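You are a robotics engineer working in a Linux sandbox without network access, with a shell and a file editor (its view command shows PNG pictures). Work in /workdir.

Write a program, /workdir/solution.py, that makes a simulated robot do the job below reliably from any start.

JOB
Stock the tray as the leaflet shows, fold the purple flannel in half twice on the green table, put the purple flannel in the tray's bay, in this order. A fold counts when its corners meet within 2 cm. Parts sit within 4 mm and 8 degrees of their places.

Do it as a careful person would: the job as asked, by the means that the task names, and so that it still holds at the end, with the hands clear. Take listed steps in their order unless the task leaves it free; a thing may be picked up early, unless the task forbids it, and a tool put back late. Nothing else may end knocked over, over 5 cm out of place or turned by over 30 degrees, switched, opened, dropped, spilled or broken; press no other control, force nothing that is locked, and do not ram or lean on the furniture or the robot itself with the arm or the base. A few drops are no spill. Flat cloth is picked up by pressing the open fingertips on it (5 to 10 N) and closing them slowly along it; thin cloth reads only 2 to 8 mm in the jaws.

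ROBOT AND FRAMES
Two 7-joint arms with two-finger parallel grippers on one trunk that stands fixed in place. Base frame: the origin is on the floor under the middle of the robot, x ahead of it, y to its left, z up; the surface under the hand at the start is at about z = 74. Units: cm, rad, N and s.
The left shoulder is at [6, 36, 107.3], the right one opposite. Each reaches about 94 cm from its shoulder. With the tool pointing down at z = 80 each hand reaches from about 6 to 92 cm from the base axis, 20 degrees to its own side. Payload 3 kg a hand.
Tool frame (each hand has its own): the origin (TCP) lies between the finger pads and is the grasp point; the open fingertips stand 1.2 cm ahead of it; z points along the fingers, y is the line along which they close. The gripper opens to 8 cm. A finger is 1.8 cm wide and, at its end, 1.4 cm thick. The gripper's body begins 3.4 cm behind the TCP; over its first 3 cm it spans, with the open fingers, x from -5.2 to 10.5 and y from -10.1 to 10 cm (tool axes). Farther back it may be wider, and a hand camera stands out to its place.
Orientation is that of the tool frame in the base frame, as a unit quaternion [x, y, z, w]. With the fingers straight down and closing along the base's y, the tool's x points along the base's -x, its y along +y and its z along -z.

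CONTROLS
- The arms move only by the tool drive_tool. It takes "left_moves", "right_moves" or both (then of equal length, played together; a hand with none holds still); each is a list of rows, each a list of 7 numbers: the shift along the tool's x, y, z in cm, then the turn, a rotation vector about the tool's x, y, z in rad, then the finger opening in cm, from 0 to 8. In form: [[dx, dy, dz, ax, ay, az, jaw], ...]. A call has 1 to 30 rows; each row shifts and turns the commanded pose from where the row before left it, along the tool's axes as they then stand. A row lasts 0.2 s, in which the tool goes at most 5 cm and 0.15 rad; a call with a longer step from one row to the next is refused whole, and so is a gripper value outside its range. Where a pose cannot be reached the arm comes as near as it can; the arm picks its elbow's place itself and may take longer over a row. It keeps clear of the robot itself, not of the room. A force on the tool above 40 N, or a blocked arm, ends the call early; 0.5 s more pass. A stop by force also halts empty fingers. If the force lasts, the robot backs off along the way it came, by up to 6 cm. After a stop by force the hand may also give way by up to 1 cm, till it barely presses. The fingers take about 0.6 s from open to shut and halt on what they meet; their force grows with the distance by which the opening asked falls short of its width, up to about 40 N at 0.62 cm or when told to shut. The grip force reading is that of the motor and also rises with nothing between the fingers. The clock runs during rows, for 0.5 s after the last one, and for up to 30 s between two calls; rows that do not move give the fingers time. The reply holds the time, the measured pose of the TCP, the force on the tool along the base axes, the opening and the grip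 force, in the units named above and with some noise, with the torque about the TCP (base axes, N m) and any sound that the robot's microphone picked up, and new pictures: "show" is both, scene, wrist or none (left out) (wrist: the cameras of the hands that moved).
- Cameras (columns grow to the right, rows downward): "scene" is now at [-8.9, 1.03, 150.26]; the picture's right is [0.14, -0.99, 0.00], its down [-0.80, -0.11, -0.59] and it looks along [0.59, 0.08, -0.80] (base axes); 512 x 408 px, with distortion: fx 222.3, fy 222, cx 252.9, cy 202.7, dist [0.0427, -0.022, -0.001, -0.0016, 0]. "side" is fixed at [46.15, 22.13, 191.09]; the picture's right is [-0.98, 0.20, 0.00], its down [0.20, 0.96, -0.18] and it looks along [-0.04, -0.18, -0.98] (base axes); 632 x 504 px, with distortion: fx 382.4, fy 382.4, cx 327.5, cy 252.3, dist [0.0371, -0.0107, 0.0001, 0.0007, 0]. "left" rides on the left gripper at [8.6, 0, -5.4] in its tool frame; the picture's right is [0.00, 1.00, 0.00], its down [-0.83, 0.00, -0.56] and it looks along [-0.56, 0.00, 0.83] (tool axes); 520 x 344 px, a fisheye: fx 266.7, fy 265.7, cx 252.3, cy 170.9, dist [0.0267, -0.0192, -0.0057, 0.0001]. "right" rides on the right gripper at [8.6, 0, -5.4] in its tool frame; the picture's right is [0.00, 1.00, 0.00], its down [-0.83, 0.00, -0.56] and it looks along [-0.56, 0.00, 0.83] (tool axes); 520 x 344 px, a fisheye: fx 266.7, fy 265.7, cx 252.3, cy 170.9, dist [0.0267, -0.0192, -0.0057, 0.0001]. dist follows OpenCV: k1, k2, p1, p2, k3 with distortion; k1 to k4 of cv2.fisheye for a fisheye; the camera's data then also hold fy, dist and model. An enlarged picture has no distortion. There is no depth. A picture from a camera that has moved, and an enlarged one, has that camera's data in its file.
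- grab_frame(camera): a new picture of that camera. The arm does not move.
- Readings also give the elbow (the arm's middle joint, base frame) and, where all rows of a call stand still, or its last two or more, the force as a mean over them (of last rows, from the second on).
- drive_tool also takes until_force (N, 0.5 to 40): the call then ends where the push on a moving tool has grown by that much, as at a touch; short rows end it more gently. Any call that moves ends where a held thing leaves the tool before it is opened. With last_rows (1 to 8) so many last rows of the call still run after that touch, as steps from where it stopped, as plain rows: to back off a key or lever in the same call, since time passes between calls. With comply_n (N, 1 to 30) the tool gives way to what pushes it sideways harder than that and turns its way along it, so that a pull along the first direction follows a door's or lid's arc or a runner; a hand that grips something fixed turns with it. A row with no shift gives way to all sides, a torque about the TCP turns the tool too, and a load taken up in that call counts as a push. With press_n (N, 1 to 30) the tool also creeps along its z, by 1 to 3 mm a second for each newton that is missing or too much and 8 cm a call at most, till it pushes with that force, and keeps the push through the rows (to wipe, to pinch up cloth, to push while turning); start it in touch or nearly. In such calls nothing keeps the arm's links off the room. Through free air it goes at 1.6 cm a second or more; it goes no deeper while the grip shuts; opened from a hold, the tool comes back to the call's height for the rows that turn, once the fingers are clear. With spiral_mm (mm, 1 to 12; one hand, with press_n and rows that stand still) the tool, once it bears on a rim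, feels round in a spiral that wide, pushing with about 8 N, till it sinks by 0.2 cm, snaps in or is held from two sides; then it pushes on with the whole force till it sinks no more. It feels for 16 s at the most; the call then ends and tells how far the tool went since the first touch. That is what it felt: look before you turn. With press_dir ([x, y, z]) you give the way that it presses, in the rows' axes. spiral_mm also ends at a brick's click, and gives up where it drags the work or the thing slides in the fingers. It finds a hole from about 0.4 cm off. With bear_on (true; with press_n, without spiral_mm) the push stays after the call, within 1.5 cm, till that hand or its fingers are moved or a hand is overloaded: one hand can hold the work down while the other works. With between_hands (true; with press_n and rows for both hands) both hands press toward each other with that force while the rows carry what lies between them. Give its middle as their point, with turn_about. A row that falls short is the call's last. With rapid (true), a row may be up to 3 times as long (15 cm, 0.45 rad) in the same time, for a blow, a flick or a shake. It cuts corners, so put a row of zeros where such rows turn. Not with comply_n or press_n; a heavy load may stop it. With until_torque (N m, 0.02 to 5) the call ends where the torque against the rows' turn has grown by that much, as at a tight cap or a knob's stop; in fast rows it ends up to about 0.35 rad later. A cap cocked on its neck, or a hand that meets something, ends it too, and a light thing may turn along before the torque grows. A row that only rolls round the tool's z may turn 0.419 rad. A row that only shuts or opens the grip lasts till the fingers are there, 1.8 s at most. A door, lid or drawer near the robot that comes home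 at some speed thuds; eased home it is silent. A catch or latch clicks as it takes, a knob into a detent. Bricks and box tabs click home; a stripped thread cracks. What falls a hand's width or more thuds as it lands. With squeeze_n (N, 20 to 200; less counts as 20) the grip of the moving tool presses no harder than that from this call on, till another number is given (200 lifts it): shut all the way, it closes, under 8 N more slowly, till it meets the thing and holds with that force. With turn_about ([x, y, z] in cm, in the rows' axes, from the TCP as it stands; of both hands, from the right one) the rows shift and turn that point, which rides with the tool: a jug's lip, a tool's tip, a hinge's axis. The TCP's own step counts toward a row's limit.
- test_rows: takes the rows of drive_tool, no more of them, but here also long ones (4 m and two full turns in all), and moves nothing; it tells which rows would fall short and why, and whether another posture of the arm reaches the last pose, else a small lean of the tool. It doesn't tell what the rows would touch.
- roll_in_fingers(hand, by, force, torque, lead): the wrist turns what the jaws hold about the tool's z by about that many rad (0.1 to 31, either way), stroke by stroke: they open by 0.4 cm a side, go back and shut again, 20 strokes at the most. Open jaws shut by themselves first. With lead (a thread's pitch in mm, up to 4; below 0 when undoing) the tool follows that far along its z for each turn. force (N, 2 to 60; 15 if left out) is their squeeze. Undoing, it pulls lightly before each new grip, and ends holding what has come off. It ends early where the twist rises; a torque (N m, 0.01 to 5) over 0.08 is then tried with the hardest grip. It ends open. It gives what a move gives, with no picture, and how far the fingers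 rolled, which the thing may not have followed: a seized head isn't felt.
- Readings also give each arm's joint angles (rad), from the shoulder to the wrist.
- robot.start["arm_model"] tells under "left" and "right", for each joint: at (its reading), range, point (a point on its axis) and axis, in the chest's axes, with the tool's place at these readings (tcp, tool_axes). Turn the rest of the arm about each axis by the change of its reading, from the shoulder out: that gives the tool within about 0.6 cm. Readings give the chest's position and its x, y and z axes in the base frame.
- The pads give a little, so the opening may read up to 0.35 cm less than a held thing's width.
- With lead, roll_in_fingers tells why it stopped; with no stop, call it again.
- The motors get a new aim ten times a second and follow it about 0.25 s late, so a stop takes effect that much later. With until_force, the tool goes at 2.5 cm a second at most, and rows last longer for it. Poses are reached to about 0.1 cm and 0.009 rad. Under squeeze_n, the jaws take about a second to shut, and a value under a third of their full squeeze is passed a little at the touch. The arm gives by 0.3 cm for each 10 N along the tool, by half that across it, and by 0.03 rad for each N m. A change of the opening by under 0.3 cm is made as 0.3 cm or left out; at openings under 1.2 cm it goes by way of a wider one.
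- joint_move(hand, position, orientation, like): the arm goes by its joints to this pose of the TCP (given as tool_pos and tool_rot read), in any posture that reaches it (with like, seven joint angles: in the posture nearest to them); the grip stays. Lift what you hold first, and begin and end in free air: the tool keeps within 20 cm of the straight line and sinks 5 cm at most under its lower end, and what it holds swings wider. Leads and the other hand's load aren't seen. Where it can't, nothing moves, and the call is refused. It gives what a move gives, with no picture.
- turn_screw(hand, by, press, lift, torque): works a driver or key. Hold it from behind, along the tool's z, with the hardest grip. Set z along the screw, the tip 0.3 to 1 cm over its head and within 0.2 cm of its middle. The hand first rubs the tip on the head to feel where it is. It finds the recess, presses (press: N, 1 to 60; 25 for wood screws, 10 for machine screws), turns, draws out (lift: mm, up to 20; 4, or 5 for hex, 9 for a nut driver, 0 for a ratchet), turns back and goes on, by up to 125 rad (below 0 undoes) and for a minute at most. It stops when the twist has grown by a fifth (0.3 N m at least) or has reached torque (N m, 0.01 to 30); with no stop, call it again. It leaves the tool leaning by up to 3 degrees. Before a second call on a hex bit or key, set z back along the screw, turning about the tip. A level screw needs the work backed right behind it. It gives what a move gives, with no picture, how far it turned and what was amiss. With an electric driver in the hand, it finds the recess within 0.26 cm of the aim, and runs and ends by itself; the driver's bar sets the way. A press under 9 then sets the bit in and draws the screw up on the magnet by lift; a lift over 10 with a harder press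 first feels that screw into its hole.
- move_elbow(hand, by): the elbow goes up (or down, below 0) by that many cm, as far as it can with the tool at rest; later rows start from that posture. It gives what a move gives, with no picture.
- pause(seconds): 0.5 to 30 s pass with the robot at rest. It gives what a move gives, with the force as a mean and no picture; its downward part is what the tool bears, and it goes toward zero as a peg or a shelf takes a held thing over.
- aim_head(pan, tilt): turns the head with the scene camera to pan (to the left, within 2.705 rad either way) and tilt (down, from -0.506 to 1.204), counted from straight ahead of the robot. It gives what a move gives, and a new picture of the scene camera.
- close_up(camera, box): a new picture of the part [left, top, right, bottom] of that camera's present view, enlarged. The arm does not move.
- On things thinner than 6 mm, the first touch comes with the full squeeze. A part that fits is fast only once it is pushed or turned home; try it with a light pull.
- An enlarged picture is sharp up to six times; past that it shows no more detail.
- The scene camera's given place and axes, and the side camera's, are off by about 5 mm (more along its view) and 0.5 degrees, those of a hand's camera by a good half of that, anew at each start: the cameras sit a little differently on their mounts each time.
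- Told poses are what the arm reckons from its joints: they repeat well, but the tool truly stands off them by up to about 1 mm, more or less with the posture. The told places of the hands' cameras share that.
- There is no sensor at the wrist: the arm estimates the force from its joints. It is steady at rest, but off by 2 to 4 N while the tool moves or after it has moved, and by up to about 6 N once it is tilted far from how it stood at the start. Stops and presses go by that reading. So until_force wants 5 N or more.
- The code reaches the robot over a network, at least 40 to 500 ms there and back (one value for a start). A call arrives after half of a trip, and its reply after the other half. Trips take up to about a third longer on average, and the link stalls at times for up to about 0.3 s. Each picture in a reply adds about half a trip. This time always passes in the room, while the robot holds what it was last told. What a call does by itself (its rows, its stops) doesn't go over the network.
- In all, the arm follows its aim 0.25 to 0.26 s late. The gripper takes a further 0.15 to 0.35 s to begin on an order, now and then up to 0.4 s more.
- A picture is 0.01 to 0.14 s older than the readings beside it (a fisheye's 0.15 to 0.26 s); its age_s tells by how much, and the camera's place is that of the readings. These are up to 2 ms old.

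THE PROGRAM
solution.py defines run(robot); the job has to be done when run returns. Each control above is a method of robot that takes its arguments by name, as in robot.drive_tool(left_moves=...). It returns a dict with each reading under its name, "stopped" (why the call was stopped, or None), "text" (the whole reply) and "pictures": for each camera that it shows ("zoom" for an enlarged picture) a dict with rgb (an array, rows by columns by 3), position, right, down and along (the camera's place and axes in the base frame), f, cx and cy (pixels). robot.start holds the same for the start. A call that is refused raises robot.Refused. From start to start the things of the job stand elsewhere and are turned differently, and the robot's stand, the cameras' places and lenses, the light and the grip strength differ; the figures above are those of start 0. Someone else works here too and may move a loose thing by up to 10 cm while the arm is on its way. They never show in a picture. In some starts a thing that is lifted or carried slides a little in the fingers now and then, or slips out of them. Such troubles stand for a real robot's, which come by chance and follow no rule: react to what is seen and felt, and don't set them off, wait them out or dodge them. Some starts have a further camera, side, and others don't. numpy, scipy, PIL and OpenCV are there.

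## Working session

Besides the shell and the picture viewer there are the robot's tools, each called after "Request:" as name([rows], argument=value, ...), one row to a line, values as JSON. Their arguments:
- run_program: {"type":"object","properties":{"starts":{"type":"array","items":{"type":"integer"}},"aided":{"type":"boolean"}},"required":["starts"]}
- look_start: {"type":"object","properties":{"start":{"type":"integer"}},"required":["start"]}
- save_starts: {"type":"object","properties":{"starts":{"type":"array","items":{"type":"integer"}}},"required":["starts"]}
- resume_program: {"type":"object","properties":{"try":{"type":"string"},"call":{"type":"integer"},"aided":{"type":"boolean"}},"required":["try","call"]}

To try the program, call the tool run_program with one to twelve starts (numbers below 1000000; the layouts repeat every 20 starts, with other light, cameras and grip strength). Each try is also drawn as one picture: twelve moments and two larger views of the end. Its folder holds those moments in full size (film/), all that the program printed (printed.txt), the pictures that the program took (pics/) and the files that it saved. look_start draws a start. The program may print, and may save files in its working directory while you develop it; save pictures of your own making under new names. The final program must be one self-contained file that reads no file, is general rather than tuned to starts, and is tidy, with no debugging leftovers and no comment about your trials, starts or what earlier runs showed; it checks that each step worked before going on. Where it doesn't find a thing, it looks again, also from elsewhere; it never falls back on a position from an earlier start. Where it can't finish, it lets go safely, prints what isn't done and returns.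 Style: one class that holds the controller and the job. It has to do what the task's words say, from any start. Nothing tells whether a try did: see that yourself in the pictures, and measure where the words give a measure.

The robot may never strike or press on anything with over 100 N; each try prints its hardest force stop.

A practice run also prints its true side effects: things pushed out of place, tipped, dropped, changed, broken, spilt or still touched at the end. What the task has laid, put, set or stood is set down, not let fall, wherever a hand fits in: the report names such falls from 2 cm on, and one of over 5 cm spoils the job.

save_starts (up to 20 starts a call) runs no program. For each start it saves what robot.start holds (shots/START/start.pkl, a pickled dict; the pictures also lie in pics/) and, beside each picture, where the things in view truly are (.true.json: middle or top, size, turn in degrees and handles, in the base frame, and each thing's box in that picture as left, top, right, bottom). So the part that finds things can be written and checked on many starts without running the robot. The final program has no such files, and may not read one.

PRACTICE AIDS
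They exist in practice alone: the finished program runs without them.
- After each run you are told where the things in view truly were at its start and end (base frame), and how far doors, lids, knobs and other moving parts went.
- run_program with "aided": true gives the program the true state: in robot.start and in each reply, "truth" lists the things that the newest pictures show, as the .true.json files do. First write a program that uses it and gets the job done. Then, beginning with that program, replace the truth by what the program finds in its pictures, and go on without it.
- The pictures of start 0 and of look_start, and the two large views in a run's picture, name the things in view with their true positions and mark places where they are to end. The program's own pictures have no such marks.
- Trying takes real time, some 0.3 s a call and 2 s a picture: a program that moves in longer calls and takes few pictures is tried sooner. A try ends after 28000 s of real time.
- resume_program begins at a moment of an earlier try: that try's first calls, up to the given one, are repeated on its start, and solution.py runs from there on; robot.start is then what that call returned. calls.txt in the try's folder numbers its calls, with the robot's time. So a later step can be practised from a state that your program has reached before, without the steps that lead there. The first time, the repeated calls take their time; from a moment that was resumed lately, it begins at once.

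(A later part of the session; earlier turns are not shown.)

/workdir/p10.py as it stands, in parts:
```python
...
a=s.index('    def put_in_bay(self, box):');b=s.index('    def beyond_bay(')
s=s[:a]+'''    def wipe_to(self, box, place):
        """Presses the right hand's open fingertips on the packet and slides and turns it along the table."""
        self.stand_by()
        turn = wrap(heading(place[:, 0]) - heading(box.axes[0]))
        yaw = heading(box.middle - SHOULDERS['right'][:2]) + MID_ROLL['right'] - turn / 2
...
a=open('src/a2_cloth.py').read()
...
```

```bash
cd /workdir; ls runs/042_start148/pics | head -20; ls runs/042_start143/pics | head; python3 - <<'E'
from PIL import Image
import glob
ims=[]
for r in ('143','148'):
    fs=sorted(glob.glob(f'runs/042_start{r}/pics/*zoom*.png'))[2:4]
    ims+= [Image.open(f).convert('RGB').resize((640,510)) for f in fs]
W=Image.new('RGB',(1280,1020))
for i,im in enumerate(ims): W.paste(im,(640*(i%2),510*(i//2)))
W.save('v/a.png')
E
diff src_bak8/c_job.py src/c_job.py | head -80
```

```text
000_left.json
000_left.png
000_right.json
000_right.png
000_scene.json
000_scene.png
000_side.json
000_side.png
004_scene.json
004_scene.png
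005_scene.json
005_scene.png
006_zoom.json
006_zoom.png
009_left.json
009_left.png
011_left.json
011_left.png
014_left.json
014_left.png
000_left.json
000_left.png
000_right.json
000_right.png
000_scene.json
000_scene.png
000_side.json
000_side.png
004_scene.json
004_scene.png
22c22
<         self.area = self.idle = self.carries = 0
---
>         self.area = self.idle = self.doubts = self.carries = 0
126a127
>             import traceback; log('  REFUSED', traceback.format_exc()[-200:])  #DBG
241c242,243
<         self.spare_spots = [spot for spot in spots if share(self.scene, 'table', around + at(spot, 0)).mean() > 0.8]
---
>         self.spare_spots = sorted((spot for spot in spots if share(self.scene, 'table', around + at(spot, 0)).mean() > 0.8),
>                                   key=lambda spot: abs(heading(spot - SHOULDERS['left']) + 10))
282c284
<             for xy in colour_spots(view, name, near, (24, 24)):
---
>             for xy in filter(self.on_table, colour_spots(view, name, near, (24, 24))):
462a465
>             cost += max(abs(wrist_roll('left', X @ grasp.pose) - MID_ROLL['left']) - 100, 0) / 3
548,549c551,552
<         poses = [tool @ pose(turn=(0, pitch, 0)) @ held for pitch in span(20, 4)]
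<         shifts = grid(span(0.75, 0.15), [0], np.arange(-0.6, 2, 0.15)).reshape(-1, 3) @ tool[:3, :3].T
---
>         poses = [tool @ pose((0, 0, slid), (0, pitch, 0)) @ held for pitch in span(20, 4) for slid in (0, 1.2, 2.4)]
>         shifts = grid(span(0.9, 0.15), [0], span(0.6, 0.15)).reshape(-1, 3) @ tool[:3, :3].T
603c606,608
<             self.move('left', [raised(X, depth + 0.7)], step=2)
---
>             if apart(self.tool('left'), X)[0] > depth + 6:
>                 break
>             self.move('left', [raised(X, depth + 0.7)], step=2, until_force=12)
607c612
<             if above < 0.4 or depth == 0:
---
>             if above < 0.4 or depth == 0 and (self.reading['stopped'] or above < 1.2):
610a616
>         self.move('left', [raised(self.tool('left'), 5)], step=2, rest=2)
612a619,623
>     def lower(self, hand):
>         """Lowers the hand where it is until what it holds bears."""
>         X = self.tool(hand)
>         self.move(hand, [raised(X, TABLE + 2 - X[2, 3])], step=1, until_force=6)
> 
649a661,662
>         if self.tries[name] > 2:
>             self.sight_tray(self.look_down('left', self.tray[:3, 3], 32))
656,659c669,676
<         if not self.set_down(name, plan) and self.holds(plan.grasp):
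<             plan.spot = self.spare_pose(name, plan.grasp)[1]
<             if plan.spot is not None:
<                 self.set_down(name, plan)
---
>         origin = self.parts[name]
>         down = self.set_down(name, plan)
>         if not down and self.holds(plan.grasp):
>             spare = self.spare_pose(name, plan.grasp)[1] if plan.spot is None else None
>             for plan.spot in [origin] if spare is None else [spare, origin]:
>                 down = down or self.holds(plan.grasp) and self.set_down(name, plan)
>         if not down and self.holds(plan.grasp):
>             self.lower('left')
```

View /workdir/v/a.png

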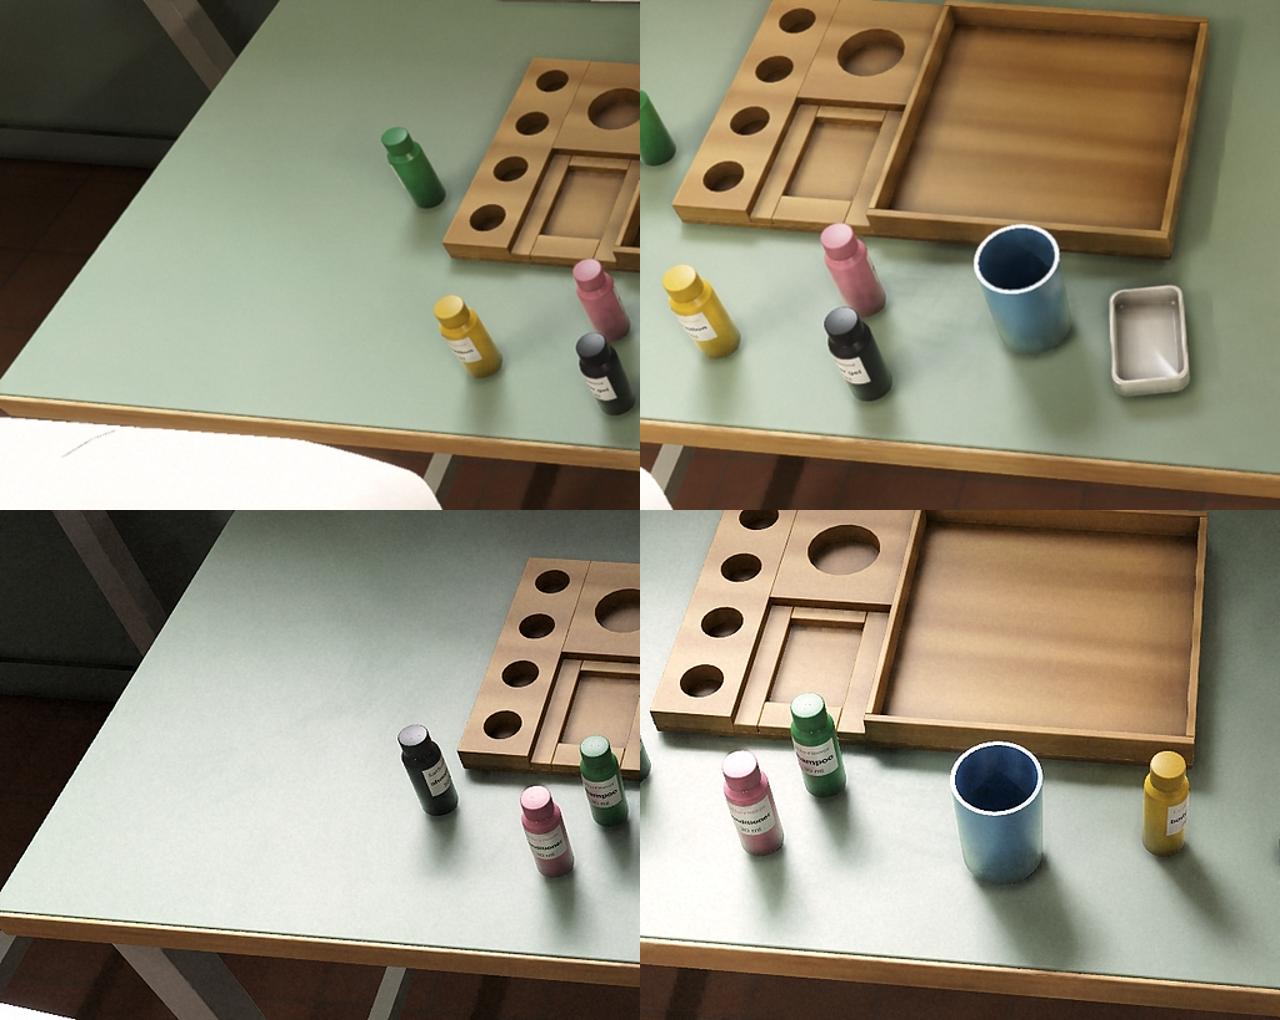

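```bash
cd /workdir; cat src/a2_cloth.py; sed -n 1,215p src/a_vision.py
```

```text
def find_table(view):
    """The x of the table's front edge, and the y as far to the right as its top, green or in glare, goes on."""
    points = at(grid(np.arange(10, 90, 0.5), np.arange(-120, 0, 0.5)), TABLE)
    top = share(view, 'table', points) + share(view, 'flannel', points) > 0.08
    rows = top[:, 140:].mean(1)
    front = max(range(12, 100), key=lambda row: rows[row:row + 12].sum() - rows[row - 12:row].sum())
    top |= sample(view.colour[..., 2], project(view, points)) > 0.1
    gaps = np.flatnonzero(gaussian_filter1d(top[front + 8:front + 40].mean(0), 2) < 0.25)
    return points[front, max(gaps, default=0), :2]


def flannel_outline(view, z=TABLE + 0.3):
    """The flannel's silhouette on the level z, as points OUTLINE_STEP apart and whether each is a true edge."""
    def largest_patch(xs, ys):
        points = at(grid(xs, ys), z)
        pixels = project(view, points)
        purple = np.uint8(sample(view.colours['flannel'], pixels) * in_picture(view, pixels) > 0.5)
        purple = cv2.morphologyEx(purple, cv2.MORPH_CLOSE, np.ones((3, 3), np.uint8))
        contours = cv2.findContours(purple, cv2.RETR_EXTERNAL, cv2.CHAIN_APPROX_NONE)[0]
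        contour = max(contours, key=cv2.contourArea, default=np.zeros((0, 1, 2), int))[:, 0]
        return points[contour[:, 1], contour[:, 0], :2]

    rough = largest_patch(np.arange(10, 110, 0.5), np.arange(-110, 70, 0.5))
    if len(rough) < 30:
        return None
    edge = largest_patch(*[np.arange(low - 1.5, high + 1.5, 0.08) for low, high in zip(rough.min(0), rough.max(0))])
    edge = gaussian_filter1d(edge, 2, axis=0, mode='wrap')
    area = cv2.contourArea(np.float32(edge), oriented=True)
    edge = edge[::1 if area > 0 else -1]
    points, tangents = trace(edge, int(cv2.arcLength(np.float32(edge), True) / OUTLINE_STEP))
    beside = at(points + 0.4 * tangents[:, ::-1] * (1, -1), z)
    return SimpleNamespace(points=points, tangents=tangents, seen=in_sight(view, beside), area=abs(area),
                           middle=(points.min(0) + points.max(0)) / 2)


def line_through(points):
    """A point of the line that fits the points, its direction along them, and their largest distance from it."""
    middle = points.mean(0)
    way, across = np.linalg.svd(points - middle, full_matrices=False)[2]
    return middle, way * np.sign(way @ (points[-1] - points[0])), abs((points - middle) @ across).max()


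def outline_corners(outline):
    """The outline's corners in its order. A corner of flat, single cloth has a flaw of about 1 or less."""
    points, count = outline.points, len(outline.points)
    before, after = (unit(np.roll(points, way * round(2 / OUTLINE_STEP), axis=0) - points) for way in (1, -1))
    bend = ((before * after).sum(1) + 1) * (after[:, 0] * before[:, 1] > after[:, 1] * before[:, 0])
    corners = []
    for i in np.flatnonzero((bend > 0.35) & (bend == maximum_filter1d(bend, round(4 / OUTLINE_STEP), mode='wrap'))):
        sides = [(i + way * np.arange(round(0.7 / OUTLINE_STEP), round(5 / OUTLINE_STEP))) % count for way in (-1, 1)]
        sides = [side[np.logical_and.accumulate(outline.seen[side])] for side in sides]
        if min(map(len, sides)) * OUTLINE_STEP < 1.2:
            continue
        (a, u, wave_a), (b, v, wave_b) = (line_through(points[side]) for side in sides)
        angle = np.degrees(np.arccos(np.clip(u @ v, -1, 1)))
        if 35 < angle < 140:
            tip = a + u * np.linalg.solve(np.stack([u, -v], 1), b - a)[0]
            blunt = norm(points - tip, axis=1).min()
            corners.append(SimpleNamespace(
                index=i, tip=tip if blunt < 0.8 else points[i], inward=unit(u + v),
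                flaw=abs(angle - 90) / 15 + blunt / 0.5 + (wave_a + wave_b) / 0.5))
    return corners


def outline_flanks(outline):
    """The rim's farthest points in eight directions, which serve as corners where no real one will do."""
    ways = bearing(np.arange(0, 360, 45)).T
    return [SimpleNamespace(tip=outline.points[i], inward=-way, flaw=4.0)
            for way, i in zip(ways, (outline.points @ ways.T).argmax(0)) if outline.seen[i]]


def flannel_edges(outline, corners):
    """Pairs of corners, best first, that a whole and fairly straight edge of the flannel joins."""
    pairs = []
    for a, b in itertools.permutations(corners, 2):
        length, chord = (b.index - a.index) % len(outline.points) * OUTLINE_STEP, norm(a.tip - b.tip)
        if abs(length - SIDE) < 2.5 and chord > 0.85 * SIDE and max(a.flaw, b.flaw) < 3.5:
            pairs.append((a.flaw + b.flaw + abs(length - SIDE) + (length - chord) / 2, a, b))
    return [pair[1:] for pair in sorted(pairs, key=lambda pair: pair[0])]


def side_offset(outline, start, along, inward, length, reach):
    """How far inward of its expected line a side of the flannel runs; None if it doesn't show within reach."""
    far, off = (outline.points - start) @ along, (outline.points - start) @ inward
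    side = outline.seen & (far > 0.6) & (far < length) & (abs(off) < reach)
    side &= (outline.tangents[:, ::-1] * (-1, 1)) @ inward > 0.9
    return np.median(off[side]) if side.sum() * OUTLINE_STEP >= 1.2 else None


def fit_corner(outline, tip, sides, lengths=(9, 9)):
    """Fits a square corner that is expected at tip, its sides along the given directions; None if they don't show."""
    for reach in (2.2, 0.9):
        offsets = [outline and side_offset(outline, tip, along, inward, length, reach)
                   for along, inward, length in zip(sides, sides[::-1], lengths)]
        if None in offsets:
            return None
        tip = tip + offsets[0] * sides[1] + offsets[1] * sides[0]
    return tip


def flannel_box(outline, yaw):
    """The rectangle round the outline whose depth runs nearest to yaw, and how well the outline fills it."""
    along = bearing(wrap(cv2.minAreaRect(np.float32(outline.points))[2], yaw, 90))
    axes = np.array([along, along[::-1] * (-1, 1)])
    low, high = np.percentile(outline.points @ axes.T, (3, 97), axis=0)
    return SimpleNamespace(middle=(low + high) / 2 @ axes, axes=axes, size=high - low,
                           fill=outline.area / np.prod(high - low))


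def flannel_moved(before, after, near):
    """Whether two views disagree on where the flannel lies about that place."""
    points = at(grid(span(8, 0.4), span(8, 0.4)) + near, TABLE + 0.4)
    seen = in_sight(before, points) & in_sight(after, points)
    changed = (share(before, 'flannel', points) > 0.5) != (share(after, 'flannel', points) > 0.5)
    log('    changed %.2f' % ((changed & seen).sum() / seen.sum()))  #DBG
    return (changed & seen).sum() > 0.13 * seen.sum()
"""Stocks the welcome tray as the leaflet shows, folds the flannel twice and lays it in the tray's bay.

Lengths are in cm and angles in degrees; a pose is a 4x4 matrix, in the base frame unless said otherwise.
"""
import itertools
from types import SimpleNamespace

import cv2
import numpy as np
from numpy.linalg import inv, norm
from scipy.ndimage import gaussian_filter1d, maximum_filter1d
from scipy.optimize import linear_sum_assignment
from scipy.spatial.transform import Rotation

TABLE = 74.0
UP = np.array([0.0, 0.0, 1.0])


# ---------------------------------------------------------------- geometry

def unit(v):
    v = np.asarray(v, float)
    return v / (norm(v, axis=-1, keepdims=True) + 1e-12)


def heading(v):
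    return np.degrees(np.arctan2(v[1], v[0]))


def bearing(angle):
    return np.array([np.cos(np.radians(angle)), np.sin(np.radians(angle))])


def wrap(angle, about=0.0, period=360.0):
    return (angle - about + period / 2) % period - period / 2 + about


def at(xy, z):
    """The point or points xy at the height z."""
    xy = np.asarray(xy, float)[..., :2]
    return np.concatenate([xy, np.full(xy.shape[:-1] + (1,), z)], -1)


def grid(*axes):
    return np.stack(np.meshgrid(*axes, indexing='ij'), -1).astype(float)


def span(half, step):
    return np.arange(-round(half / step), round(half / step) + 1) * step


def pose(place=(0, 0, 0), turn=(0, 0, 0)):
    X = np.eye(4)
    X[:3, :3] = Rotation.from_rotvec(np.radians(turn)).as_matrix()
    X[:3, 3] = place
    return X


def standing(xy, yaw, z=TABLE):
    return pose(at(xy, z), (0, 0, yaw))


def apply(X, points):
    return np.asarray(points, float) @ X[:3, :3].T + X[:3, 3]


def raised(X, by):
    return pose((0, 0, by)) @ X


def tilt_of(X):
    return np.degrees(np.arccos(np.clip(X[2, 2], -1, 1)))


def apart(A, B):
    """The distance and the angle between two poses."""
    return norm(A[:3, 3] - B[:3, 3]), np.degrees(Rotation.from_matrix(A[:3, :3].T @ B[:3, :3]).magnitude())


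def hand_pose(place, yaw, lean=(0, 0)):
    """Fingers down, the hand camera looking toward yaw, then the fingertips swung by the level vector lean."""
    return pose(place, (lean[1], -lean[0], 0)) @ pose(turn=(0, 0, yaw)) @ pose(turn=(0, 180, 0))


def yaw_and_lean(X):
    lean = unit(X[:2, 2]) * (180 - tilt_of(X))
    return heading(-(pose(turn=(-lean[1], lean[0], 0)) @ X)[:3, 0]), lean


def ring(a, b, corner, z, count=32):
    """A level rectangle of half sides a and b with rounded corners; a circle when all three are equal."""
    u = bearing((np.arange(count) + 0.5) * 360 / count).T
    return at(np.sign(u) * (np.array([a, b]) - corner) + corner * u, z)


def disc(radius, z):
    return ring(radius, radius, radius, z)


def trace(corners, count, closed=True):
    """Evenly spaced points along a polygon, with their tangents."""
    corners = np.asarray(corners, float)
    if closed:
        corners = np.vstack([corners, corners[:1]])
    steps = np.diff(corners, axis=0)
    ends = np.cumsum(norm(steps, axis=1))
    way = (np.arange(count) + 0.5) / count * ends[-1]
    side = np.searchsorted(ends, way)
    tangents = unit(steps)[side]
    return corners[side + 1] - (ends[side] - way)[:, None] * tangents, tangents


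def joined(lines):
    return np.vstack([line[0] for line in lines]), np.vstack([line[1] for line in lines])


def box_distance(box, points):
    X, low, high = box
    local = apply(inv(X), points)
    return norm(np.maximum(np.maximum(low - local, local - high), 0), axis=-1)


def hidden(eye, points, boxes, margin=0.15):
    """Which points lie in or behind one of the boxes (pose, low corner, high corner), seen from eye."""
    covered = np.zeros(points.shape[:-1], bool)
    for X, low, high in boxes:
        start = apply(inv(X), eye)
        ray = apply(inv(X), points) - start + 1e-9
        a, b = (np.array(low) - margin - start) / ray, (np.array(high) + margin - start) / ray
        enter, leave = np.minimum(a, b).max(-1), np.maximum(a, b).min(-1)
        covered |= (enter < leave) & (enter < 1) & (leave > 0)
    return covered


# ---------------------------------------------------------------- the things of the job

def make_shape(pieces, rims, half, height):
    """A part: convex pieces and top rims about the middle of its foot; its long side or label points along x."""
    pieces = [np.vstack(rings) for rings in pieces]
    wall = [ring(half[0], half[1], min(half[1], 0.8 if half[0] > half[1] else 9), z, 16)
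            for z in np.linspace(0, height, int(height) + 2)]
    return SimpleNamespace(pieces=pieces, rims=rims, half=half, height=height, round=half[0] == half[1],
                           low=np.array([-half[0], -half[1], 0]), high=np.array([*half, height]),
                           middle=np.array([0, 0, height / 2]), skin=np.vstack(wall))


BOTTLE = make_shape([[disc(1.25, 0), disc(1.32, 0.1), disc(1.32, 6), disc(1, 6.7)], [disc(1, 6.7), disc(1, 8)]],
                    [disc(1, 8)], (1.33, 1.33), 8)
TUMBLER = make_shape([[disc(2.45, 0), disc(2.7, 8)]], [disc(2.7, 8), disc(2.44, 8)], (2.7, 2.7), 8)
DISH = make_shape([[ring(3.5, 2.3, 0.8, 0), ring(3.65, 2.45, 0.9, 0.25), ring(3.7, 2.5, 0.9, 2)]],
                  [ring(3.7, 2.5, 0.9, 2), ring(3.44, 2.24, 0.65, 2)], (3.7, 2.5), 2)
SOAP = make_shape([[ring(2.8 - inset, 1.8 - inset, 0.6 - inset, z) for inset, z in
                    ((0.45, 0), (0.13, 0.13), (0, 0.45), (0, 1.95), (0.13, 2.27), (0.45, 2.4))]], [], (2.8, 1.8), 2.4)
BOTTLES = ('yellow', 'black', 'pink', 'green')
SHAPES = {**dict.fromkeys(BOTTLES, BOTTLE), 'tumbler': TUMBLER, 'dish': DISH, 'soap': SOAP}
LABEL_ARC, LABEL_RADIUS, LABEL_LOW, LABEL_HIGH = 75, 1.35, 2.5, 5.5

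# The tray's frame lies under its middle, with x from the front to the back and the bottles' holes toward +y.
FLOOR, DECK, WALL = 0.6, 2.2, 2.8
HOLES = [(x, 15.1) for x in (-8.1, -2.7, 2.7, 8.1)]
TUMBLER_HOLE, RECESS, BAY = (5.2, 8.1), (-5.0, 8.12), (0.0, -7.15)
TRAY_EDGES = joined(
    [trace(disc(1.43, DECK) + at(hole, 0), 20) for hole in HOLES]
    + [trace(disc(2.6, DECK) + at(TUMBLER_HOLE, 0), 32),
       trace(ring(3.82, 2.64, 0, 1.4, 4) + at(RECESS, 0), 28),
       trace(at([(-10.9, 17.9), (10.9, 17.9), (10.9, 4)], DECK), 28, closed=False),
       trace(at([(-11, 3), (-11, -18), (11, -18), (11, 3)], WALL), 45, closed=False),
       trace(at([(-10.45, -17), (-10.45, 3.05), (10, 3.05)], WALL), 28, closed=False),
       trace(at([(-10.9, 12.4), (0, 12.4), (0, 3.8)], DECK), 28, closed=False)])
TRAY_BLOCKS = (((-11, 12.4, 0), (11, 18, DECK)), ((0, 3, 0), (11, 12.4, DECK)), ((-11, 3, 0), (0, 12.4, 1.4)))
TRAY_SKIN = np.vstack([trace(at([(-11, 3.4), (-11, -18), (11, -18), (11, 3.4)], WALL), 90)[0],
                       at(grid(span(11, 1), np.arange(13, 18.5)), DECK).reshape(-1, 3),
                       at(grid(np.arange(12), np.arange(4, 13)), DECK).reshape(-1, 3),
                       at(grid(np.arange(-11, 0), np.arange(4, 13)), 1.4).reshape(-1, 3)])

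# The leaflet's frame lies at the middle of its foot, with x toward its back; FACE turns that frame into its face.
FACE = pose(turn=(0, 28, 0))
FACE_HALF, FACE_HEIGHT = 21.0, 29.8
FACE_CORNERS = apply(FACE, [(0, FACE_HALF, 0), (0, -FACE_HALF, 0), (0, -FACE_HALF, FACE_HEIGHT),
                            (0, FACE_HALF, FACE_HEIGHT)])
LEAFLET_SKIN = apply(FACE, grid([0], span(FACE_HALF, 1.5), np.linspace(0, FACE_HEIGHT, 21)).reshape(-1, 3))

SIDE = 30.0
OUTLINE_STEP = 0.2

# Mean and spread of log(red / green), log(blue / green) and log(brightness), each taken relative to the table's.
COLOURS = {
    'table': ((0, 0, -0.1), (0.04, 0.05, 0.45)),
    'yellow': ((0.26, -0.9, 0.15), (0.07, 0.25, 0.4)),
    'black': ((0.07, 0.06, -1.25), (0.07, 0.1, 0.4)),
    'pink': ((0.5, 0.18, 0.15), (0.15, 0.08, 0.35)),
    'green': ((-0.45, -0.38, -0.35), (0.17, 0.13, 0.45)),
    'tumbler': ((-0.35, 0.35, -0.6), (0.22, 0.16, 0.8)),
    'dish': ((0.11, 0.08, 0.25), (0.04, 0.05, 0.3)),
    'soap': ((0.19, -0.12, 0.35), (0.04, 0.06, 0.28)),
    'wood': ((0.35, -0.4, -0.1), (0.09, 0.14, 0.55)),
    'flannel': ((0.38, 0.6, -0.5), (0.12, 0.17, 0.7)),
    'floor': ((0.6, -0.08, -0.6), (0.12, 0.1, 0.45)),
}
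TABLE_COLOUR = np.array([-0.09, -0.17, 5.05])


def hand_boxes(X, gap):
    """Boxes around the fingers, then the palm, then the rest of a hand at X."""
    boxes = []
    for wide, thick, near, far in ((0.95, 1.5, -0.6, 1.2), (1.05, 2.1, -1.8, -0.6), (1.1, 2.7, -3.4, -1.8)):
        boxes.append((X, (-wide, gap / 2, near), (wide, gap / 2 + thick, far)))
        boxes.append((X, (-wide, -gap / 2 - thick, near), (wide, -gap / 2, far)))
    return boxes + [(X, (-3.2, -10.2, -12), (3.2, 10.2, -3.4)), (X, (-5.2, -5, -22), (5.2, 5, -3.4)),
                    (X, (0, -5, -12), (10.5, 5, -3.4))]


# ---------------------------------------------------------------- pictures

def log_colour(rgb):
```

```bash
cd /workdir; sed -n 215,400p src/a_vision.py; cat t7.py
```

```text
def log_colour(rgb):
    """log(red / green), log(blue / green) and log(brightness), allowing for how colours pale near full white."""
    red, green, blue = np.moveaxis(np.log(np.asarray(rgb, np.float32) + 6), -1, 0)
    level = np.maximum(np.maximum(red, green), blue)
    paling = np.float32(np.interp(level, (5.35, 5.5, 5.56), (1, 0.78, 0.55)))
    return np.stack([(red - green) / paling, (blue - green) / paling, level], -1)


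def relative_colour(view):
    """The picture's colours relative to that of the green table, which takes the camera's cast out."""
    colour = log_colour(cv2.GaussianBlur(view.rgb, (0, 0), 0.6))
    points = at(grid(np.arange(35, 100), np.arange(-70, 60)), TABLE)
    on_table = sample(colour, project(view, points))[in_sight(view, points)]
    casts = grid(span(0.18, 0.02), span(0.2, 0.02), [0]).reshape(-1, 3)
    counts = (abs(on_table[::3, None] - TABLE_COLOUR - casts) < (0.03, 0.05, 0.9)).all(-1).sum(0) + 1
    table = np.float32(TABLE_COLOUR + casts[(counts * np.exp(-0.5 * (norm(casts, axis=1) / 0.09) ** 2)).argmax()])
    for colours, width in ((on_table, (0.05, 0.08, 0.9)), (on_table, (0.05, 0.08, 0.6)), (colour, (0.04, 0.07, 0.5))):
        green = colours[(abs(colours - table) < width).all(-1)]
        if len(green) > 100:
            table = np.median(green, axis=0)
    return colour - table


def colour_maps(colour):
    """For each colour of the job, how likely each pixel is to show it."""
    odds = {name: np.exp(-0.5 * (((colour - np.float32(mean)) / np.float32(spread)) ** 2).sum(-1))
            for name, (mean, spread) in COLOURS.items()}
    total = sum(odds.values()) + 0.003
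    return {name: odd / total for name, odd in odds.items()}


def make_view(picture, mount, boxes=()):
    """mount is the camera's true offset and turn from its told place; boxes are what stands in its way."""
    rgb = np.ascontiguousarray(picture['rgb'], np.uint8)
    view = SimpleNamespace(picture=picture, rgb=rgb, mount=mount, boxes=list(boxes),
                           tone=cv2.GaussianBlur(np.sqrt(rgb.astype(np.float32) / 255 + 0.01), (0, 0), 0.8))
    view.eye = camera_frame(view)[0]
    view.colour = relative_colour(view)
    view.colours = colour_maps(view.colour)
    return view


def camera_frame(view):
    told = np.array([view.picture[axis] for axis in ('right', 'down', 'along')], float)
    return view.picture['position'] + view.mount[:3] @ told, pose(turn=view.mount[3:])[:3, :3] @ told


def project(view, points):
    eye, axes = camera_frame(view)
    x, y, z = np.moveaxis((np.asarray(points, float) - eye) @ axes.T, -1, 0)
    lens = view.picture
    k = lens.get('dist')
    if lens.get('model') == 'fisheye':
        r = np.hypot(x, y) + 1e-9
        t = np.minimum(np.arctan2(r, z), 1.4)
        scale = t * (1 + t ** 2 * (k[0] + t ** 2 * (k[1] + t ** 2 * (k[2] + t ** 2 * k[3])))) / r
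        a, b = x * scale, y * scale
    else:
        a, b = x / np.maximum(z, 0.1), y / np.maximum(z, 0.1)
        if k is not None:
            r2 = np.minimum(a * a + b * b, 3)
            scale = 1 + r2 * (k[0] + r2 * (k[1] + r2 * k[4]))
            a, b = (a * scale + 2 * k[2] * a * b + k[3] * (r2 + 2 * a * a),
                    b * scale + k[2] * (r2 + 2 * b * b) + 2 * k[3] * a * b)
    return np.stack([lens['cx'] + lens['f'] * a, lens['cy'] + lens.get('fy', lens['f']) * b], -1)


def sample(image, pixels):
    rows = pixels.reshape(-1, pixels.shape[-2], 2).astype(np.float32)
    values = cv2.remap(image, rows, None, cv2.INTER_LINEAR, borderMode=cv2.BORDER_REPLICATE)
    return values.reshape(pixels.shape[:-1] + image.shape[2:])


def in_picture(view, pixels):
    return ((pixels > 4) & (pixels < np.array(view.rgb.shape[1::-1]) - 5)).all(-1)


def in_sight(view, points, boxes=()):
    return in_picture(view, project(view, points)) & ~hidden(view.eye, points, view.boxes + list(boxes))


def share(view, name, points, boxes=()):
    """How likely the view shows that colour at each point; zero where it can't see the point."""
    return sample(view.colours[name], project(view, points)) * in_sight(view, points, boxes)


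def pixels_and_normals(view, points, tangents):
    pixels = project(view, points)
    along = unit(project(view, points + 0.05 * tangents) - pixels)
    return pixels, np.stack([-along[:, 1], along[:, 0]], 1)


def nearest_edges(view, points, tangents, reach):
    """For points of a line, the picture's edge within reach pixels across it: places, normals and weights."""
    pixels, normals = pixels_and_normals(view, points, tangents)
    offsets = span(reach + 1, 0.5)
    across = pixels[:, None] + offsets[None, :, None] * normals[:, None]
    along = normals[:, None, ::-1] * (1, -1)
    profile = sum(sample(view.tone, across + step * along) for step in (-1.5, 0, 1.5)) / 3
    slope = norm(profile[:, 2:] - profile[:, :-2], axis=-1)
    before, here, after, offsets = slope[:, :-2], slope[:, 1:-1], slope[:, 2:], offsets[2:-2]
    merit = here * np.exp(-0.5 * (offsets / reach) ** 2) * (here >= before) * (here >= after)
    best = np.arange(len(points)), merit.argmax(1)
    bend = np.minimum(before[best] - 2 * here[best] + after[best], -1e-6)
    shift = offsets[best[1]] + np.clip(0.25 * (before[best] - after[best]) / bend, -0.5, 0.5)
    return pixels + shift[:, None] * normals, normals, np.minimum(here[best] / 0.03, 1) * (merit[best] > 0)


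def fit_edges(views, lines, place, spread, reaches, boxes=()):
    """Robust least squares of a model's lines on the edges in the views.

    place(x) gives the model's pose for the parameters x, which are expected at zero within spread, and
    lines(view, pose) its lines. Returns x and the share of the lines in sight that found their edge.
    """
    spread = np.array(spread, float)
    x, support = np.zeros(len(spread)), 0.0
    for reach in reaches:
        X = place(x)
        matches = []
        for view in views:
            points, tangents = lines(view, X)
            seen = in_sight(view, apply(X, points), boxes)
            if seen.sum() > 5:
                points, tangents = points[seen], tangents[seen]
                matches.append((view, points, *nearest_edges(view, apply(X, points), tangents @ X[:3, :3].T, reach)))
        if not matches:
            return x, 0.0

        def misses(trial):
            Y = place(trial)
            return np.concatenate([((project(m[0], apply(Y, m[1])) - m[2]) * m[3]).sum(1) for m in matches])

        strength, miss = np.concatenate([m[4] for m in matches]), misses(x)
        slopes = np.stack([(misses(x + step) - miss) * 100 for step in np.diag(spread) / 100], 1)
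        change = np.zeros(len(x))
        for _ in range(6):
            weight = strength / (1 + ((miss + slopes @ change) / (0.3 * reach)) ** 2)
            change = -np.linalg.solve(slopes.T @ (weight[:, None] * slopes) + np.eye(len(x)),
                                      slopes.T @ (weight * miss) + x / spread)
        x = x + change * spread
        support = (strength * (abs(misses(x)) < 1.2)).sum() / max(len(miss), 30)
    return x, support


def fit_flat(views, lines, X, reaches, spread=(0.5, 0.5, 4), boxes=()):
    """Fits the place and yaw of a thing that rests at about X."""
    def place(x):
        return pose(X[:3, 3] + at(x, 0), (0, 0, x[2])) @ pose(-X[:3, 3]) @ X

    x, support = fit_edges(views, lines, place, spread, reaches, boxes)
    return place(x), support


def search(view, lines, poses, shifts, colour=None, middle=None, boxes=()):
    """Tries each pose with each shift; returns the best by contrast across its lines and colour within them."""
    best = (-1.0, poses[0])
    step = np.sort(norm(shifts - shifts[0], axis=1))[1]
    for X in poses:
        points, tangents = lines(view, X)
        points, tangents = apply(X, points), tangents @ X[:3, :3].T
        seen = ~hidden(view.eye, points, view.boxes + list(boxes))
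        if seen.sum() < 10:
            continue
        points, tangents = points[seen], tangents[seen]
        across = pixels_and_normals(view, points, tangents)[1]
        across *= max(1.2, 0.7 * step * view.picture['f'] / norm(points.mean(0) - view.eye))
        pixels = project(view, points + shifts[:, None])
        merit = np.minimum(norm(sample(view.tone, pixels + across) - sample(view.tone, pixels - across), axis=-1)
                           / 0.15, 1)
        if colour:
            inner = 0.75 * points + 0.25 * apply(X, middle) + shifts[:, None]
            merit = 0.6 * merit + 0.4 * sample(view.colours[colour], project(view, inner))
        inside = in_picture(view, pixels)
        merit = (merit * inside).sum(1) / np.maximum(inside.sum(1), 0.6 * len(seen))
        if merit.max() > best[0]:
            best = (merit.max(), pose(shifts[merit.argmax()]) @ X)
    return best


def level_shifts(half, step):
    return at(grid(span(half, step), span(half, step)).reshape(-1, 2), 0)


def part_lines(shape, label=False):
    """The lines function of a part: its outline, the rims that face the eye and perhaps its label's edges."""
    def lines(view, X):
import sys,glob,pickle,re,os
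os.makedirs('/tmp/w',exist_ok=True);S=open('solution.py').read();os.chdir('/tmp/w');exec(S);os.chdir('/workdir')
def log(*a): print(*a)
def dump(*a,**k): pass
def dumps(run,pat):
    L=open(run+'/log.txt','rb').read()
    for f in sorted(glob.glob(run+'/d*.pkl')):
        d=pickle.load(open(f,'rb'));line=L[:d['line']].decode().splitlines()[-1]
        if re.search(pat,line):
            p=dict(d['picture']);p['rgb']=cv2.imdecode(p['rgb'],1);d['view']=make_view(p,d['mount'],d['boxes']);TRUTH.update(d['truth'])
            j=WelcomeTrayJob.__new__(WelcomeTrayJob);j.tray=d['tray'];j.parts=d['parts'];j.votes={};j.stocked=set();j.order=list(BOTTLES);d['job']=j
            yield f,line,d
if __name__=='__main__':
  for k in (29,31,32):
    n=0
    for f,line,d in dumps(f'runs/021_start{k}','sight (dish|soap) 0.[678]|tray 0.[0-6]'):
        j=d['job'];n+=1
        if n>7:break
        print(f[-8:],line[:60],'->',end='')
        if d['name']=='tray':
            j.sight_tray(d['view'],[(d['tool']['left'],(-3,-2,-1),(3,2,2.4))] if 'soap' not in j.parts else [])
        else:
            if apart(j.parts[d['name']],j.goal(d['name']))[0]<2: j.parts[d['name']]=j.goal(d['name'])
            j.sight(d['name'],d['view'])
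```

```bash
cd /workdir; cut -c1-150 runs/042_start150/log.txt | head -150 | grep -v "^survey\|tray" | head -110
```

```text
calibrate left [-0.03  0.25 -0.23  0.22  0.01 -0.08] 0.96 E[0.06 0.14 0.  ] y0 t0/0
calibrate scene [ 0.51 -0.84  0.07 -0.04  0.4  -0.01] 1.00 E[0.06 0.14 0.  ] y0 t0/0
yellow t 35.0
  plan cost 1.8 pitch 0 yaw -20 place yaw -30
  sight yellow 0.77 E[-0.1   0.06  0.  ] y36 t0/0
  plan cost 2.2 pitch 0 yaw -165 place yaw 40
  sight yellow 0.79 E[0.03 0.04 0.  ] y0 t0/0
  plan cost 2.2 pitch 0 yaw 80 place yaw -40
  sight yellow 0.76 E[-0.04  0.01  0.  ] y1 t0/0
  held 0.62 0.76 0.75 dev [-0.01  0.07 -0.11][ 0. -0.  1.] E[-0.06 -0.03  0.18] y1 t0/0
  label turn -2 doubt 2 E[-0.04  0.1   0.  ] y-1 t0/0
  grip 2.59 39.9
  held 0.65 0.86 0.53 dev [ 0.22  0.04 -0.23][-0. -0. -2.] E[-0.15  0.2   0.29] y1 t0/0
  down (0, 0) above 0.29 [1.9, 2.4, -0.3]
  sight yellow 0.73 E[-0.03  0.04  0.  ] y-3 t0/0
  check [-0.08  0.09  0.  ] turn -4.8 doubt 2
black t 85.9
  plan cost 2.0 pitch 0 yaw -35 place yaw -30
  sight black 0.76 E[-0.09  0.05  0.  ] y2 t0/0
  plan cost 2.3 pitch 0 yaw 35 place yaw -30
  sight black 0.77 E[-0.02  0.06  0.  ] y-1 t0/0
  held 0.70 0.80 0.78 dev [ 0.15 -0.03 -0.1 ][ 0.  0. -1.] E[-0.13 -0.01  0.19] y1 t0/0
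  label turn -0 doubt 2 E[-0.01  0.06  0.  ] y-1 t0/0
  grip 2.59 40.0
  held 0.66 0.69 0.60 dev [ 0.19  0.05 -0.14][-0.  1. -2.] E[-0.12  0.14  0.21] y1 t1/0
  down (0, 0) above 0.16 [0.1, 0.7, -2.4]
  sight black 0.82 E[-0.03  0.06  0.  ] y-3 t0/0
  check [-0.06  0.11  0.  ] turn -3.2 doubt 4
pink t 115.0
  plan cost 2.1 pitch 0 yaw 56 place yaw 30
  sight pink 0.75 E[0.03 0.14 0.  ] y-31 t0/0
  plan cost 2.5 pitch 0 yaw -85 place yaw 40
  sight pink 0.73 E[0.01 0.15 0.  ] y4 t0/0
  sight pink 0.72 E[0.05 0.14 0.  ] y4 t0/0
  plan cost 3.3 pitch 0 yaw -60 place yaw 30
  sight pink 0.74 E[0.   0.08 0.  ] y-2 t0/0
  held 0.63 0.74 0.57 dev [ 0.04  0.01 -0.07][-0.  0.  1.] E[-0.01  0.12  0.09] y-3 t0/0
  label turn -2 doubt 2 E[0.01 0.05 0.  ] y-3 t0/0
  grip 2.59 40.1
  held 0.63 0.86 0.73 dev [ 0.16  0.07 -0.21][-0. -1. -2.] E[-0.13 -0.06  0.28] y-2 t1/0
  down (0, 0) above 0.25 [0.5, 1.4, -1.3]
  sight pink 0.76 E[-0.02  0.06  0.  ] y3 t0/0
  check [-0.07 -0.04  0.  ] turn 4.8 doubt 3
green t 153.7
  plan cost 1.4 pitch 0 yaw -0 place yaw -30
  sight green 0.76 E[0.01 0.07 0.  ] y10 t0/0
  plan cost 2.0 pitch 0 yaw -150 place yaw 30
  sight green 0.79 E[0.03 0.04 0.  ] y2 t0/0
  held 0.71 0.83 0.85 dev [ 0.01 -0.02 -0.07][-0.  0.  1.] E[0.08 0.07 0.14] y0 t0/0
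  label turn -0 doubt 2 E[-0.01  0.03  0.  ] y1 t0/0
  grip 2.59 40.4
  held 0.70 0.43 0.66 dev [-0.34  0.11  1.87][  1. -16.   3.] E[0.48 0.61 0.13] y8 t16/5
  held 0.75 0.68 0.37 dev [-0.01  0.01 -0.02][ 0.  0. -1.] E[ 0.41  0.61 -0.11] y8 t0/15
  down (0, 0) above 1.55 [2.2, 3.1, 0.2]
  down (-0.13, 0) above 1.55 [0.2, 1.7, -1.3]
  down (0.13, 0) above 1.56 [3.9, 1.3, -1.2]
  held 0.75 0.66 0.58 dev [-0.06  0.02  0.06][ 0.  1. -1.] E[ 0.46  0.67 -0.12] y8 t1/16
  down (0, 0) above 1.48 [0.6, 0.8, -0.6]
  down (0, 0.13) above 1.47 [2.6, 0.8, 0.2]
  down (0, -0.13) above 1.50 [-0.6, 1.6, -0.9]
  down (-0.26, 0) above 1.45 [0.6, 0.1, -2.0]
  down (0.26, 0) above 1.51 [1.3, 0.8, -0.5]
  held 0.74 0.64 0.48 dev [-0.17 -0.    0.05][ 0.  2. -2.] E[ 0.59  0.78 -0.25] y9 t2/19
  down (0, 0) above 1.42 [1.5, 2.3, -1.4]
  down (-0.15, 0.2) above 1.40 [2.0, 1.3, 0.3]
  down (-0.15, -0.2) above 1.45 [2.5, 0.3, -1.1]
  down (0.15, 0.2) above 1.44 [-0.7, 0.6, -1.3]
  down (0.15, -0.2) above 1.45 [3.0, 0.9, -2.5]
  STOP stopped in row 10 (left hand): the held thing left the tool; the commanded pose is now the measured one
  LOST 0.0
  sight green 0.75 E[ 0.03  0.09 -0.07] y180 t90/90
  check [ 6.44 17.07  1.33] turn -0.0 doubt 0
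green t 257.3
  plan cost 23.7 pitch 90 yaw -49 spot [64.61 -0.86 75.33] tilt 90
  sight green 0.68 E[ 0.04  0.07 -0.07] y180 t90/90
  plan cost 23.5 pitch 90 yaw -49 spot [64.61 -0.86 75.33] tilt 90
  sight green 0.70 E[ 0.04  0.07 -0.07] y180 t90/90
  held 0.74 0.77 0.74 dev [-0.12  0.01 -0.03][-0.  3.  0.] E[ 0.02  0.02 -0.09] y0 t93/90
  grip 2.55 39.6
  STOP stopped in row 10 (left hand): the held thing left the tool; the commanded pose is now the measured one
  LOST 0.0
  sight green 0.82 E[-0.08 -0.07 -0.07] y-1 t90/90
  check [13.44 19.87  1.33] turn 0.0 doubt 0
green t 279.0
  plan cost 26.0 pitch -115 yaw 58 spot [63.79 55.13 75.33] tilt 90
  sight green 0.78 E[ 0.05 -0.01 -0.07] y-1 t90/90
  plan cost 25.8 pitch -115 yaw 58 spot [63.79 55.13 75.33] tilt 90
  sight green 0.76 E[ 0.05 -0.   -0.07] y-1 t90/90
  held 0.84 0.71 0.75 dev [0.   0.12 0.06][-0.  4. -0.] E[0.06 0.02 0.08] y-3 t86/90
  grip 2.55 40.2
  held 0.96 0.88 0.88 dev [-0.01  0.07  0.02][ 0.  2. -0.] E[0.01 0.07 0.01] y-11 t88/91
  down (0, 0) above -0.08 [0.8, 1.2, -0.2]
  sight green 0.74 E[ 0.03 -0.04 -0.07] y-0 t90/90
  check [  4.63 -13.04   0.73] turn 0.0 doubt 0
green t 315.5
  plan cost 24.7 pitch -90 yaw 29 spot [64.08 -2.86 75.33] tilt 90
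  sight green 0.77 E[ 0.1   0.01 -0.07] y-0 t90/90
  plan cost 24.5 pitch -90 yaw 29 spot [64.08 -2.86 75.33] tilt 90
  sight green 0.78 E[ 0.11 -0.01 -0.07] y-0 t90/90
  held 0.81 0.72 0.68 dev [ 0.07 -0.06 -0.29][-0.  0. -1.] E[-0.02  0.1   0.22] y-79 t90/90
  grip 2.55 39.8
  STOP stopped in row 1 (left hand): the held thing left the tool; the commanded pose is now the measured one
  LOST 0.0
  sight green 0.61 E[ 0.13 -0.04  0.03] y-176 t90/90
  check [10.88 41.98  0.73] turn -0.0 doubt 0
green t 345.0
  plan cost 5.2 pitch -78 yaw 155 spot [50.61 -0.92 74.  ] tilt 0
  sight green 0.68 E[ 0.1  -0.05  0.03] y-2 t90/90
  plan cost 22.6 pitch -90 yaw -31 spot [64.08 -2.86 75.33] tilt 90
  sight green 0.72 E[0.03 0.01 0.03] y-1 t90/90
```

```bash
cd /workdir; cut -c1-150 runs/042_start150/log.txt | grep -v "^survey\|tray" | sed -n 110,200p; grep -n -i "slid\|slip\|drop\|fell" runs/042_start150/printed.txt runs/042_start150/*.txt | grep -v log.txt | cut -c1-250 | head; ls runs/042_start150 | grep -v pkl
```

```text
  sight green 0.72 E[0.03 0.01 0.03] y-1 t90/90
  held 0.79 0.80 0.74 dev [ 0.1   0.15 -0.16][-0.  2. -2.] E[-0.02  0.17  0.06] y-8 t88/90
  grip 2.55 40.0
  held 0.91 0.88 0.85 dev [ 0.09 -0.02 -0.29][-0.  1.  0.] E[-0.18  0.04  0.24] y23 t89/90
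  down (0, 0) above 0.23 [-0.8, 1.6, -0.4]
  sight green 0.72 E[-0.01  0.03  0.03] y0 t90/90
  check [ 4.42 45.16  0.73] turn -0.0 doubt 0
green t 383.1
  plan cost 22.7 pitch -90 yaw -29 spot [64.08 -2.86 75.33] tilt 90
  sight green 0.75 E[-0.01  0.04  0.03] y-1 t90/90
  plan cost 22.5 pitch -90 yaw -30 spot [64.08 -2.86 75.33] tilt 90
  sight green 0.74 E[-0.    0.05  0.03] y-0 t90/90
  held 0.84 0.79 0.72 dev [0.07 0.02 0.  ][ 0.  2. -1.] E[-0.04  0.2   0.06] y-8 t88/90
  grip 2.55 40.3
  held 0.90 0.87 0.83 dev [ 0.06  0.11 -0.12][-0.  1. -1.] E[0.   0.16 0.19] y3 t89/90
  down (0, 0) above 0.19 [-0.7, 0.5, -1.4]
  sight green 0.73 E[0.01 0.03 0.03] y0 t90/90
  check [ 4.62 45.44  0.73] turn -0.0 doubt 0
green t 413.3
  plan cost 22.7 pitch -90 yaw -32 spot [64.08 -2.86 75.33] tilt 90
  sight green 0.79 E[0.02 0.05 0.03] y-0 t90/90
  plan cost 22.5 pitch -90 yaw -32 spot [64.08 -2.86 75.33] tilt 90
  sight green 0.75 E[-0.01  0.04  0.03] y-1 t90/90
  held 0.86 0.82 0.75 dev [ 0.09  0.08 -0.04][-0.  2. -2.] E[-0.06  0.21  0.07] y-2 t88/90
  grip 2.55 39.9
  held 0.90 0.87 0.83 dev [ 0.17 -0.   -0.11][-0.  1.  1.] E[-0.17  0.02  0.12] y-24 t89/90
  down (0, 0) above 0.19 [0.7, 2.1, -1.2]
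  sight green 0.71 E[-0.    0.01  0.03] y-0 t90/90
  check [ 4.43 45.03  0.73] turn -0.0 doubt 0
green t 443.6
  plan cost 22.7 pitch -90 yaw -28 spot [64.08 -2.86 75.33] tilt 90
  sight green 0.75 E[-0.01 -0.02  0.03] y-1 t90/90
  plan cost 22.5 pitch -90 yaw -29 spot [64.08 -2.86 75.33] tilt 90
  sight green 0.75 E[-0.03 -0.01  0.03] y-1 t90/90
  held 0.85 0.84 0.85 dev [ 0.12  0.09 -0.11][-0.  2. -1.] E[-0.06  0.14  0.09] y9 t88/90
  grip 2.55 39.6
  held 0.92 0.88 0.86 dev [ 0.17  0.09 -0.22][ 0.  2. -2.] E[-0.1   0.19  0.14] y-5 t89/90
  down (0, 0) above 0.15 [0.6, 1.0, -1.0]
  sight green 0.75 E[0.08 0.04 0.03] y1 t90/90
  check [ 4.49 45.33  0.73] turn -0.0 doubt 0
green t 473.7
  plan cost 22.7 pitch -90 yaw -31 spot [64.08 -2.86 75.33] tilt 90
  sight green 0.77 E[ 0.03 -0.01  0.03] y-0 t90/90
  plan cost 22.5 pitch -90 yaw -32 spot [64.08 -2.86 75.33] tilt 90
  sight green 0.75 E[ 0.02 -0.    0.03] y-0 t90/90
  held 0.84 0.81 0.69 dev [ 0.1   0.06 -0.04][-0.  2. -2.] E[-0.02  0.14  0.07] y-3 t88/90
  grip 2.55 40.0
  held 0.91 0.87 0.80 dev [ 0.14  0.09 -0.16][-0.  1. -2.] E[-0.05  0.17  0.17] y11 t89/90
  down (0, 0) above 0.18 [3.4, 1.9, -1.1]
  sight green 0.73 E[ 0.01 -0.02  0.03] y-0 t90/90
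  check [ 4.56 45.33  0.73] turn -0.0 doubt 0
tumbler t 504.5
  plan cost 1.6 pitch 0 yaw -44 place yaw -15
  sight tumbler 0.77 E[0.08 0.02 0.  ] y0 t0/0
  held 0.80 0.69 0.63 dev [-0.   -0.06 -0.04][ 0. -0.  0.] E[0.03 0.08 0.06] y0 t0/0
  grip 5.28 40.0
  held 0.73 0.87 0.40 dev [ 0.08  0.06 -0.16][ 0. -1.  0.] E[-0.03  0.13  0.19] y0 t1/0
  down (0, 0) above 0.23 [1.7, 1.3, -0.5]
  sight tumbler 0.91 E[-0.    0.05  0.  ] y0 t0/0
  check [0.08 0.03 0.  ] turn 0.0 doubt 0
dish t 530.9
  plan cost 5.8 pitch -24 yaw -92 place yaw -90
  sight dish 0.91 E[-0.02  0.1   0.  ] y0 t0/0
  held 0.73 0.86 0.74 dev [-0.11  0.03  0.03][ 0.  0. -0.] E[-0.01  0.05 -0.05] y0 t0/0
  grip 0.21 40.3
  held 0.82 0.80 0.66 dev [-0.05 -0.03 -0.02][ 0. -0. -0.] E[ 0.05  0.1  -0.03] y0 t0/0
  down (0, 0) above 0.02 [-0.5, 2.5, 0.0]
  sight dish 0.89 E[-0.03  0.05  0.  ] y0 t0/0
  check [0.06 0.09 0.  ] turn -0.2 doubt 0
soap t 555.7
  plan cost 3.1 pitch 0 yaw -41 place yaw 0
  sight soap 0.78 E[ 0.04 -0.04  0.  ] y0 t0/0
  held 0.59 0.90 0.92 dev [-0.18 -0.    0.19][ 0.  0. -0.] E[ 0.18 -0.13 -0.16] y0 t1/0
  grip 3.5 40.0
  STOP stopped in row 18 (left hand): the held thing left the tool; the commanded pose is now the measured one
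  LOST 0.0
  sight soap 0.84 E[ 0.01 -0.02  0.  ] y-0 t0/0
  check [  4.69 -16.8   -0.5 ] turn -23.6 doubt 0
soap t 576.5
  plan cost 3.0 pitch 0 yaw -23 place yaw 0
  sight soap 0.83 E[ 0.01 -0.02  0.  ] y-0 t0/0
  held 0.78 0.86 0.85 dev [-0.31  0.05  0.07][-0.  1. -0.] E[ 0.2  -0.06 -0.16] y-0 t1/0
  grip 3.5 39.1
  held 0.75 0.80 0.81 dev [-0.27  0.06  0.02][-0.  1. -0.] E[ 0.2   0.14 -0.09] y0 t9/9
  down (0, 0) above -0.03 [0.6, 0.0, -1.0]
  sight soap 0.97 E[-0.14  0.1   0.  ] y1 t0/0
  slide [0.05 0.25] down 0.39 [-0.6, 1.0, 7.8]
  sight soap 0.97 E[-0.1   0.09  0.  ] y-0 t0/0
  check [ 0.09 -0.07  0.  ] turn 0.3 doubt 0
  sight yellow 0.70 E[-0.03  0.04  0.  ] y-5 t0/0
  check [-0.06  0.02  0.  ] turn -0.0 doubt 0
calls.txt
film
film.png
log.txt
pics
printed.txt
solution.py
```

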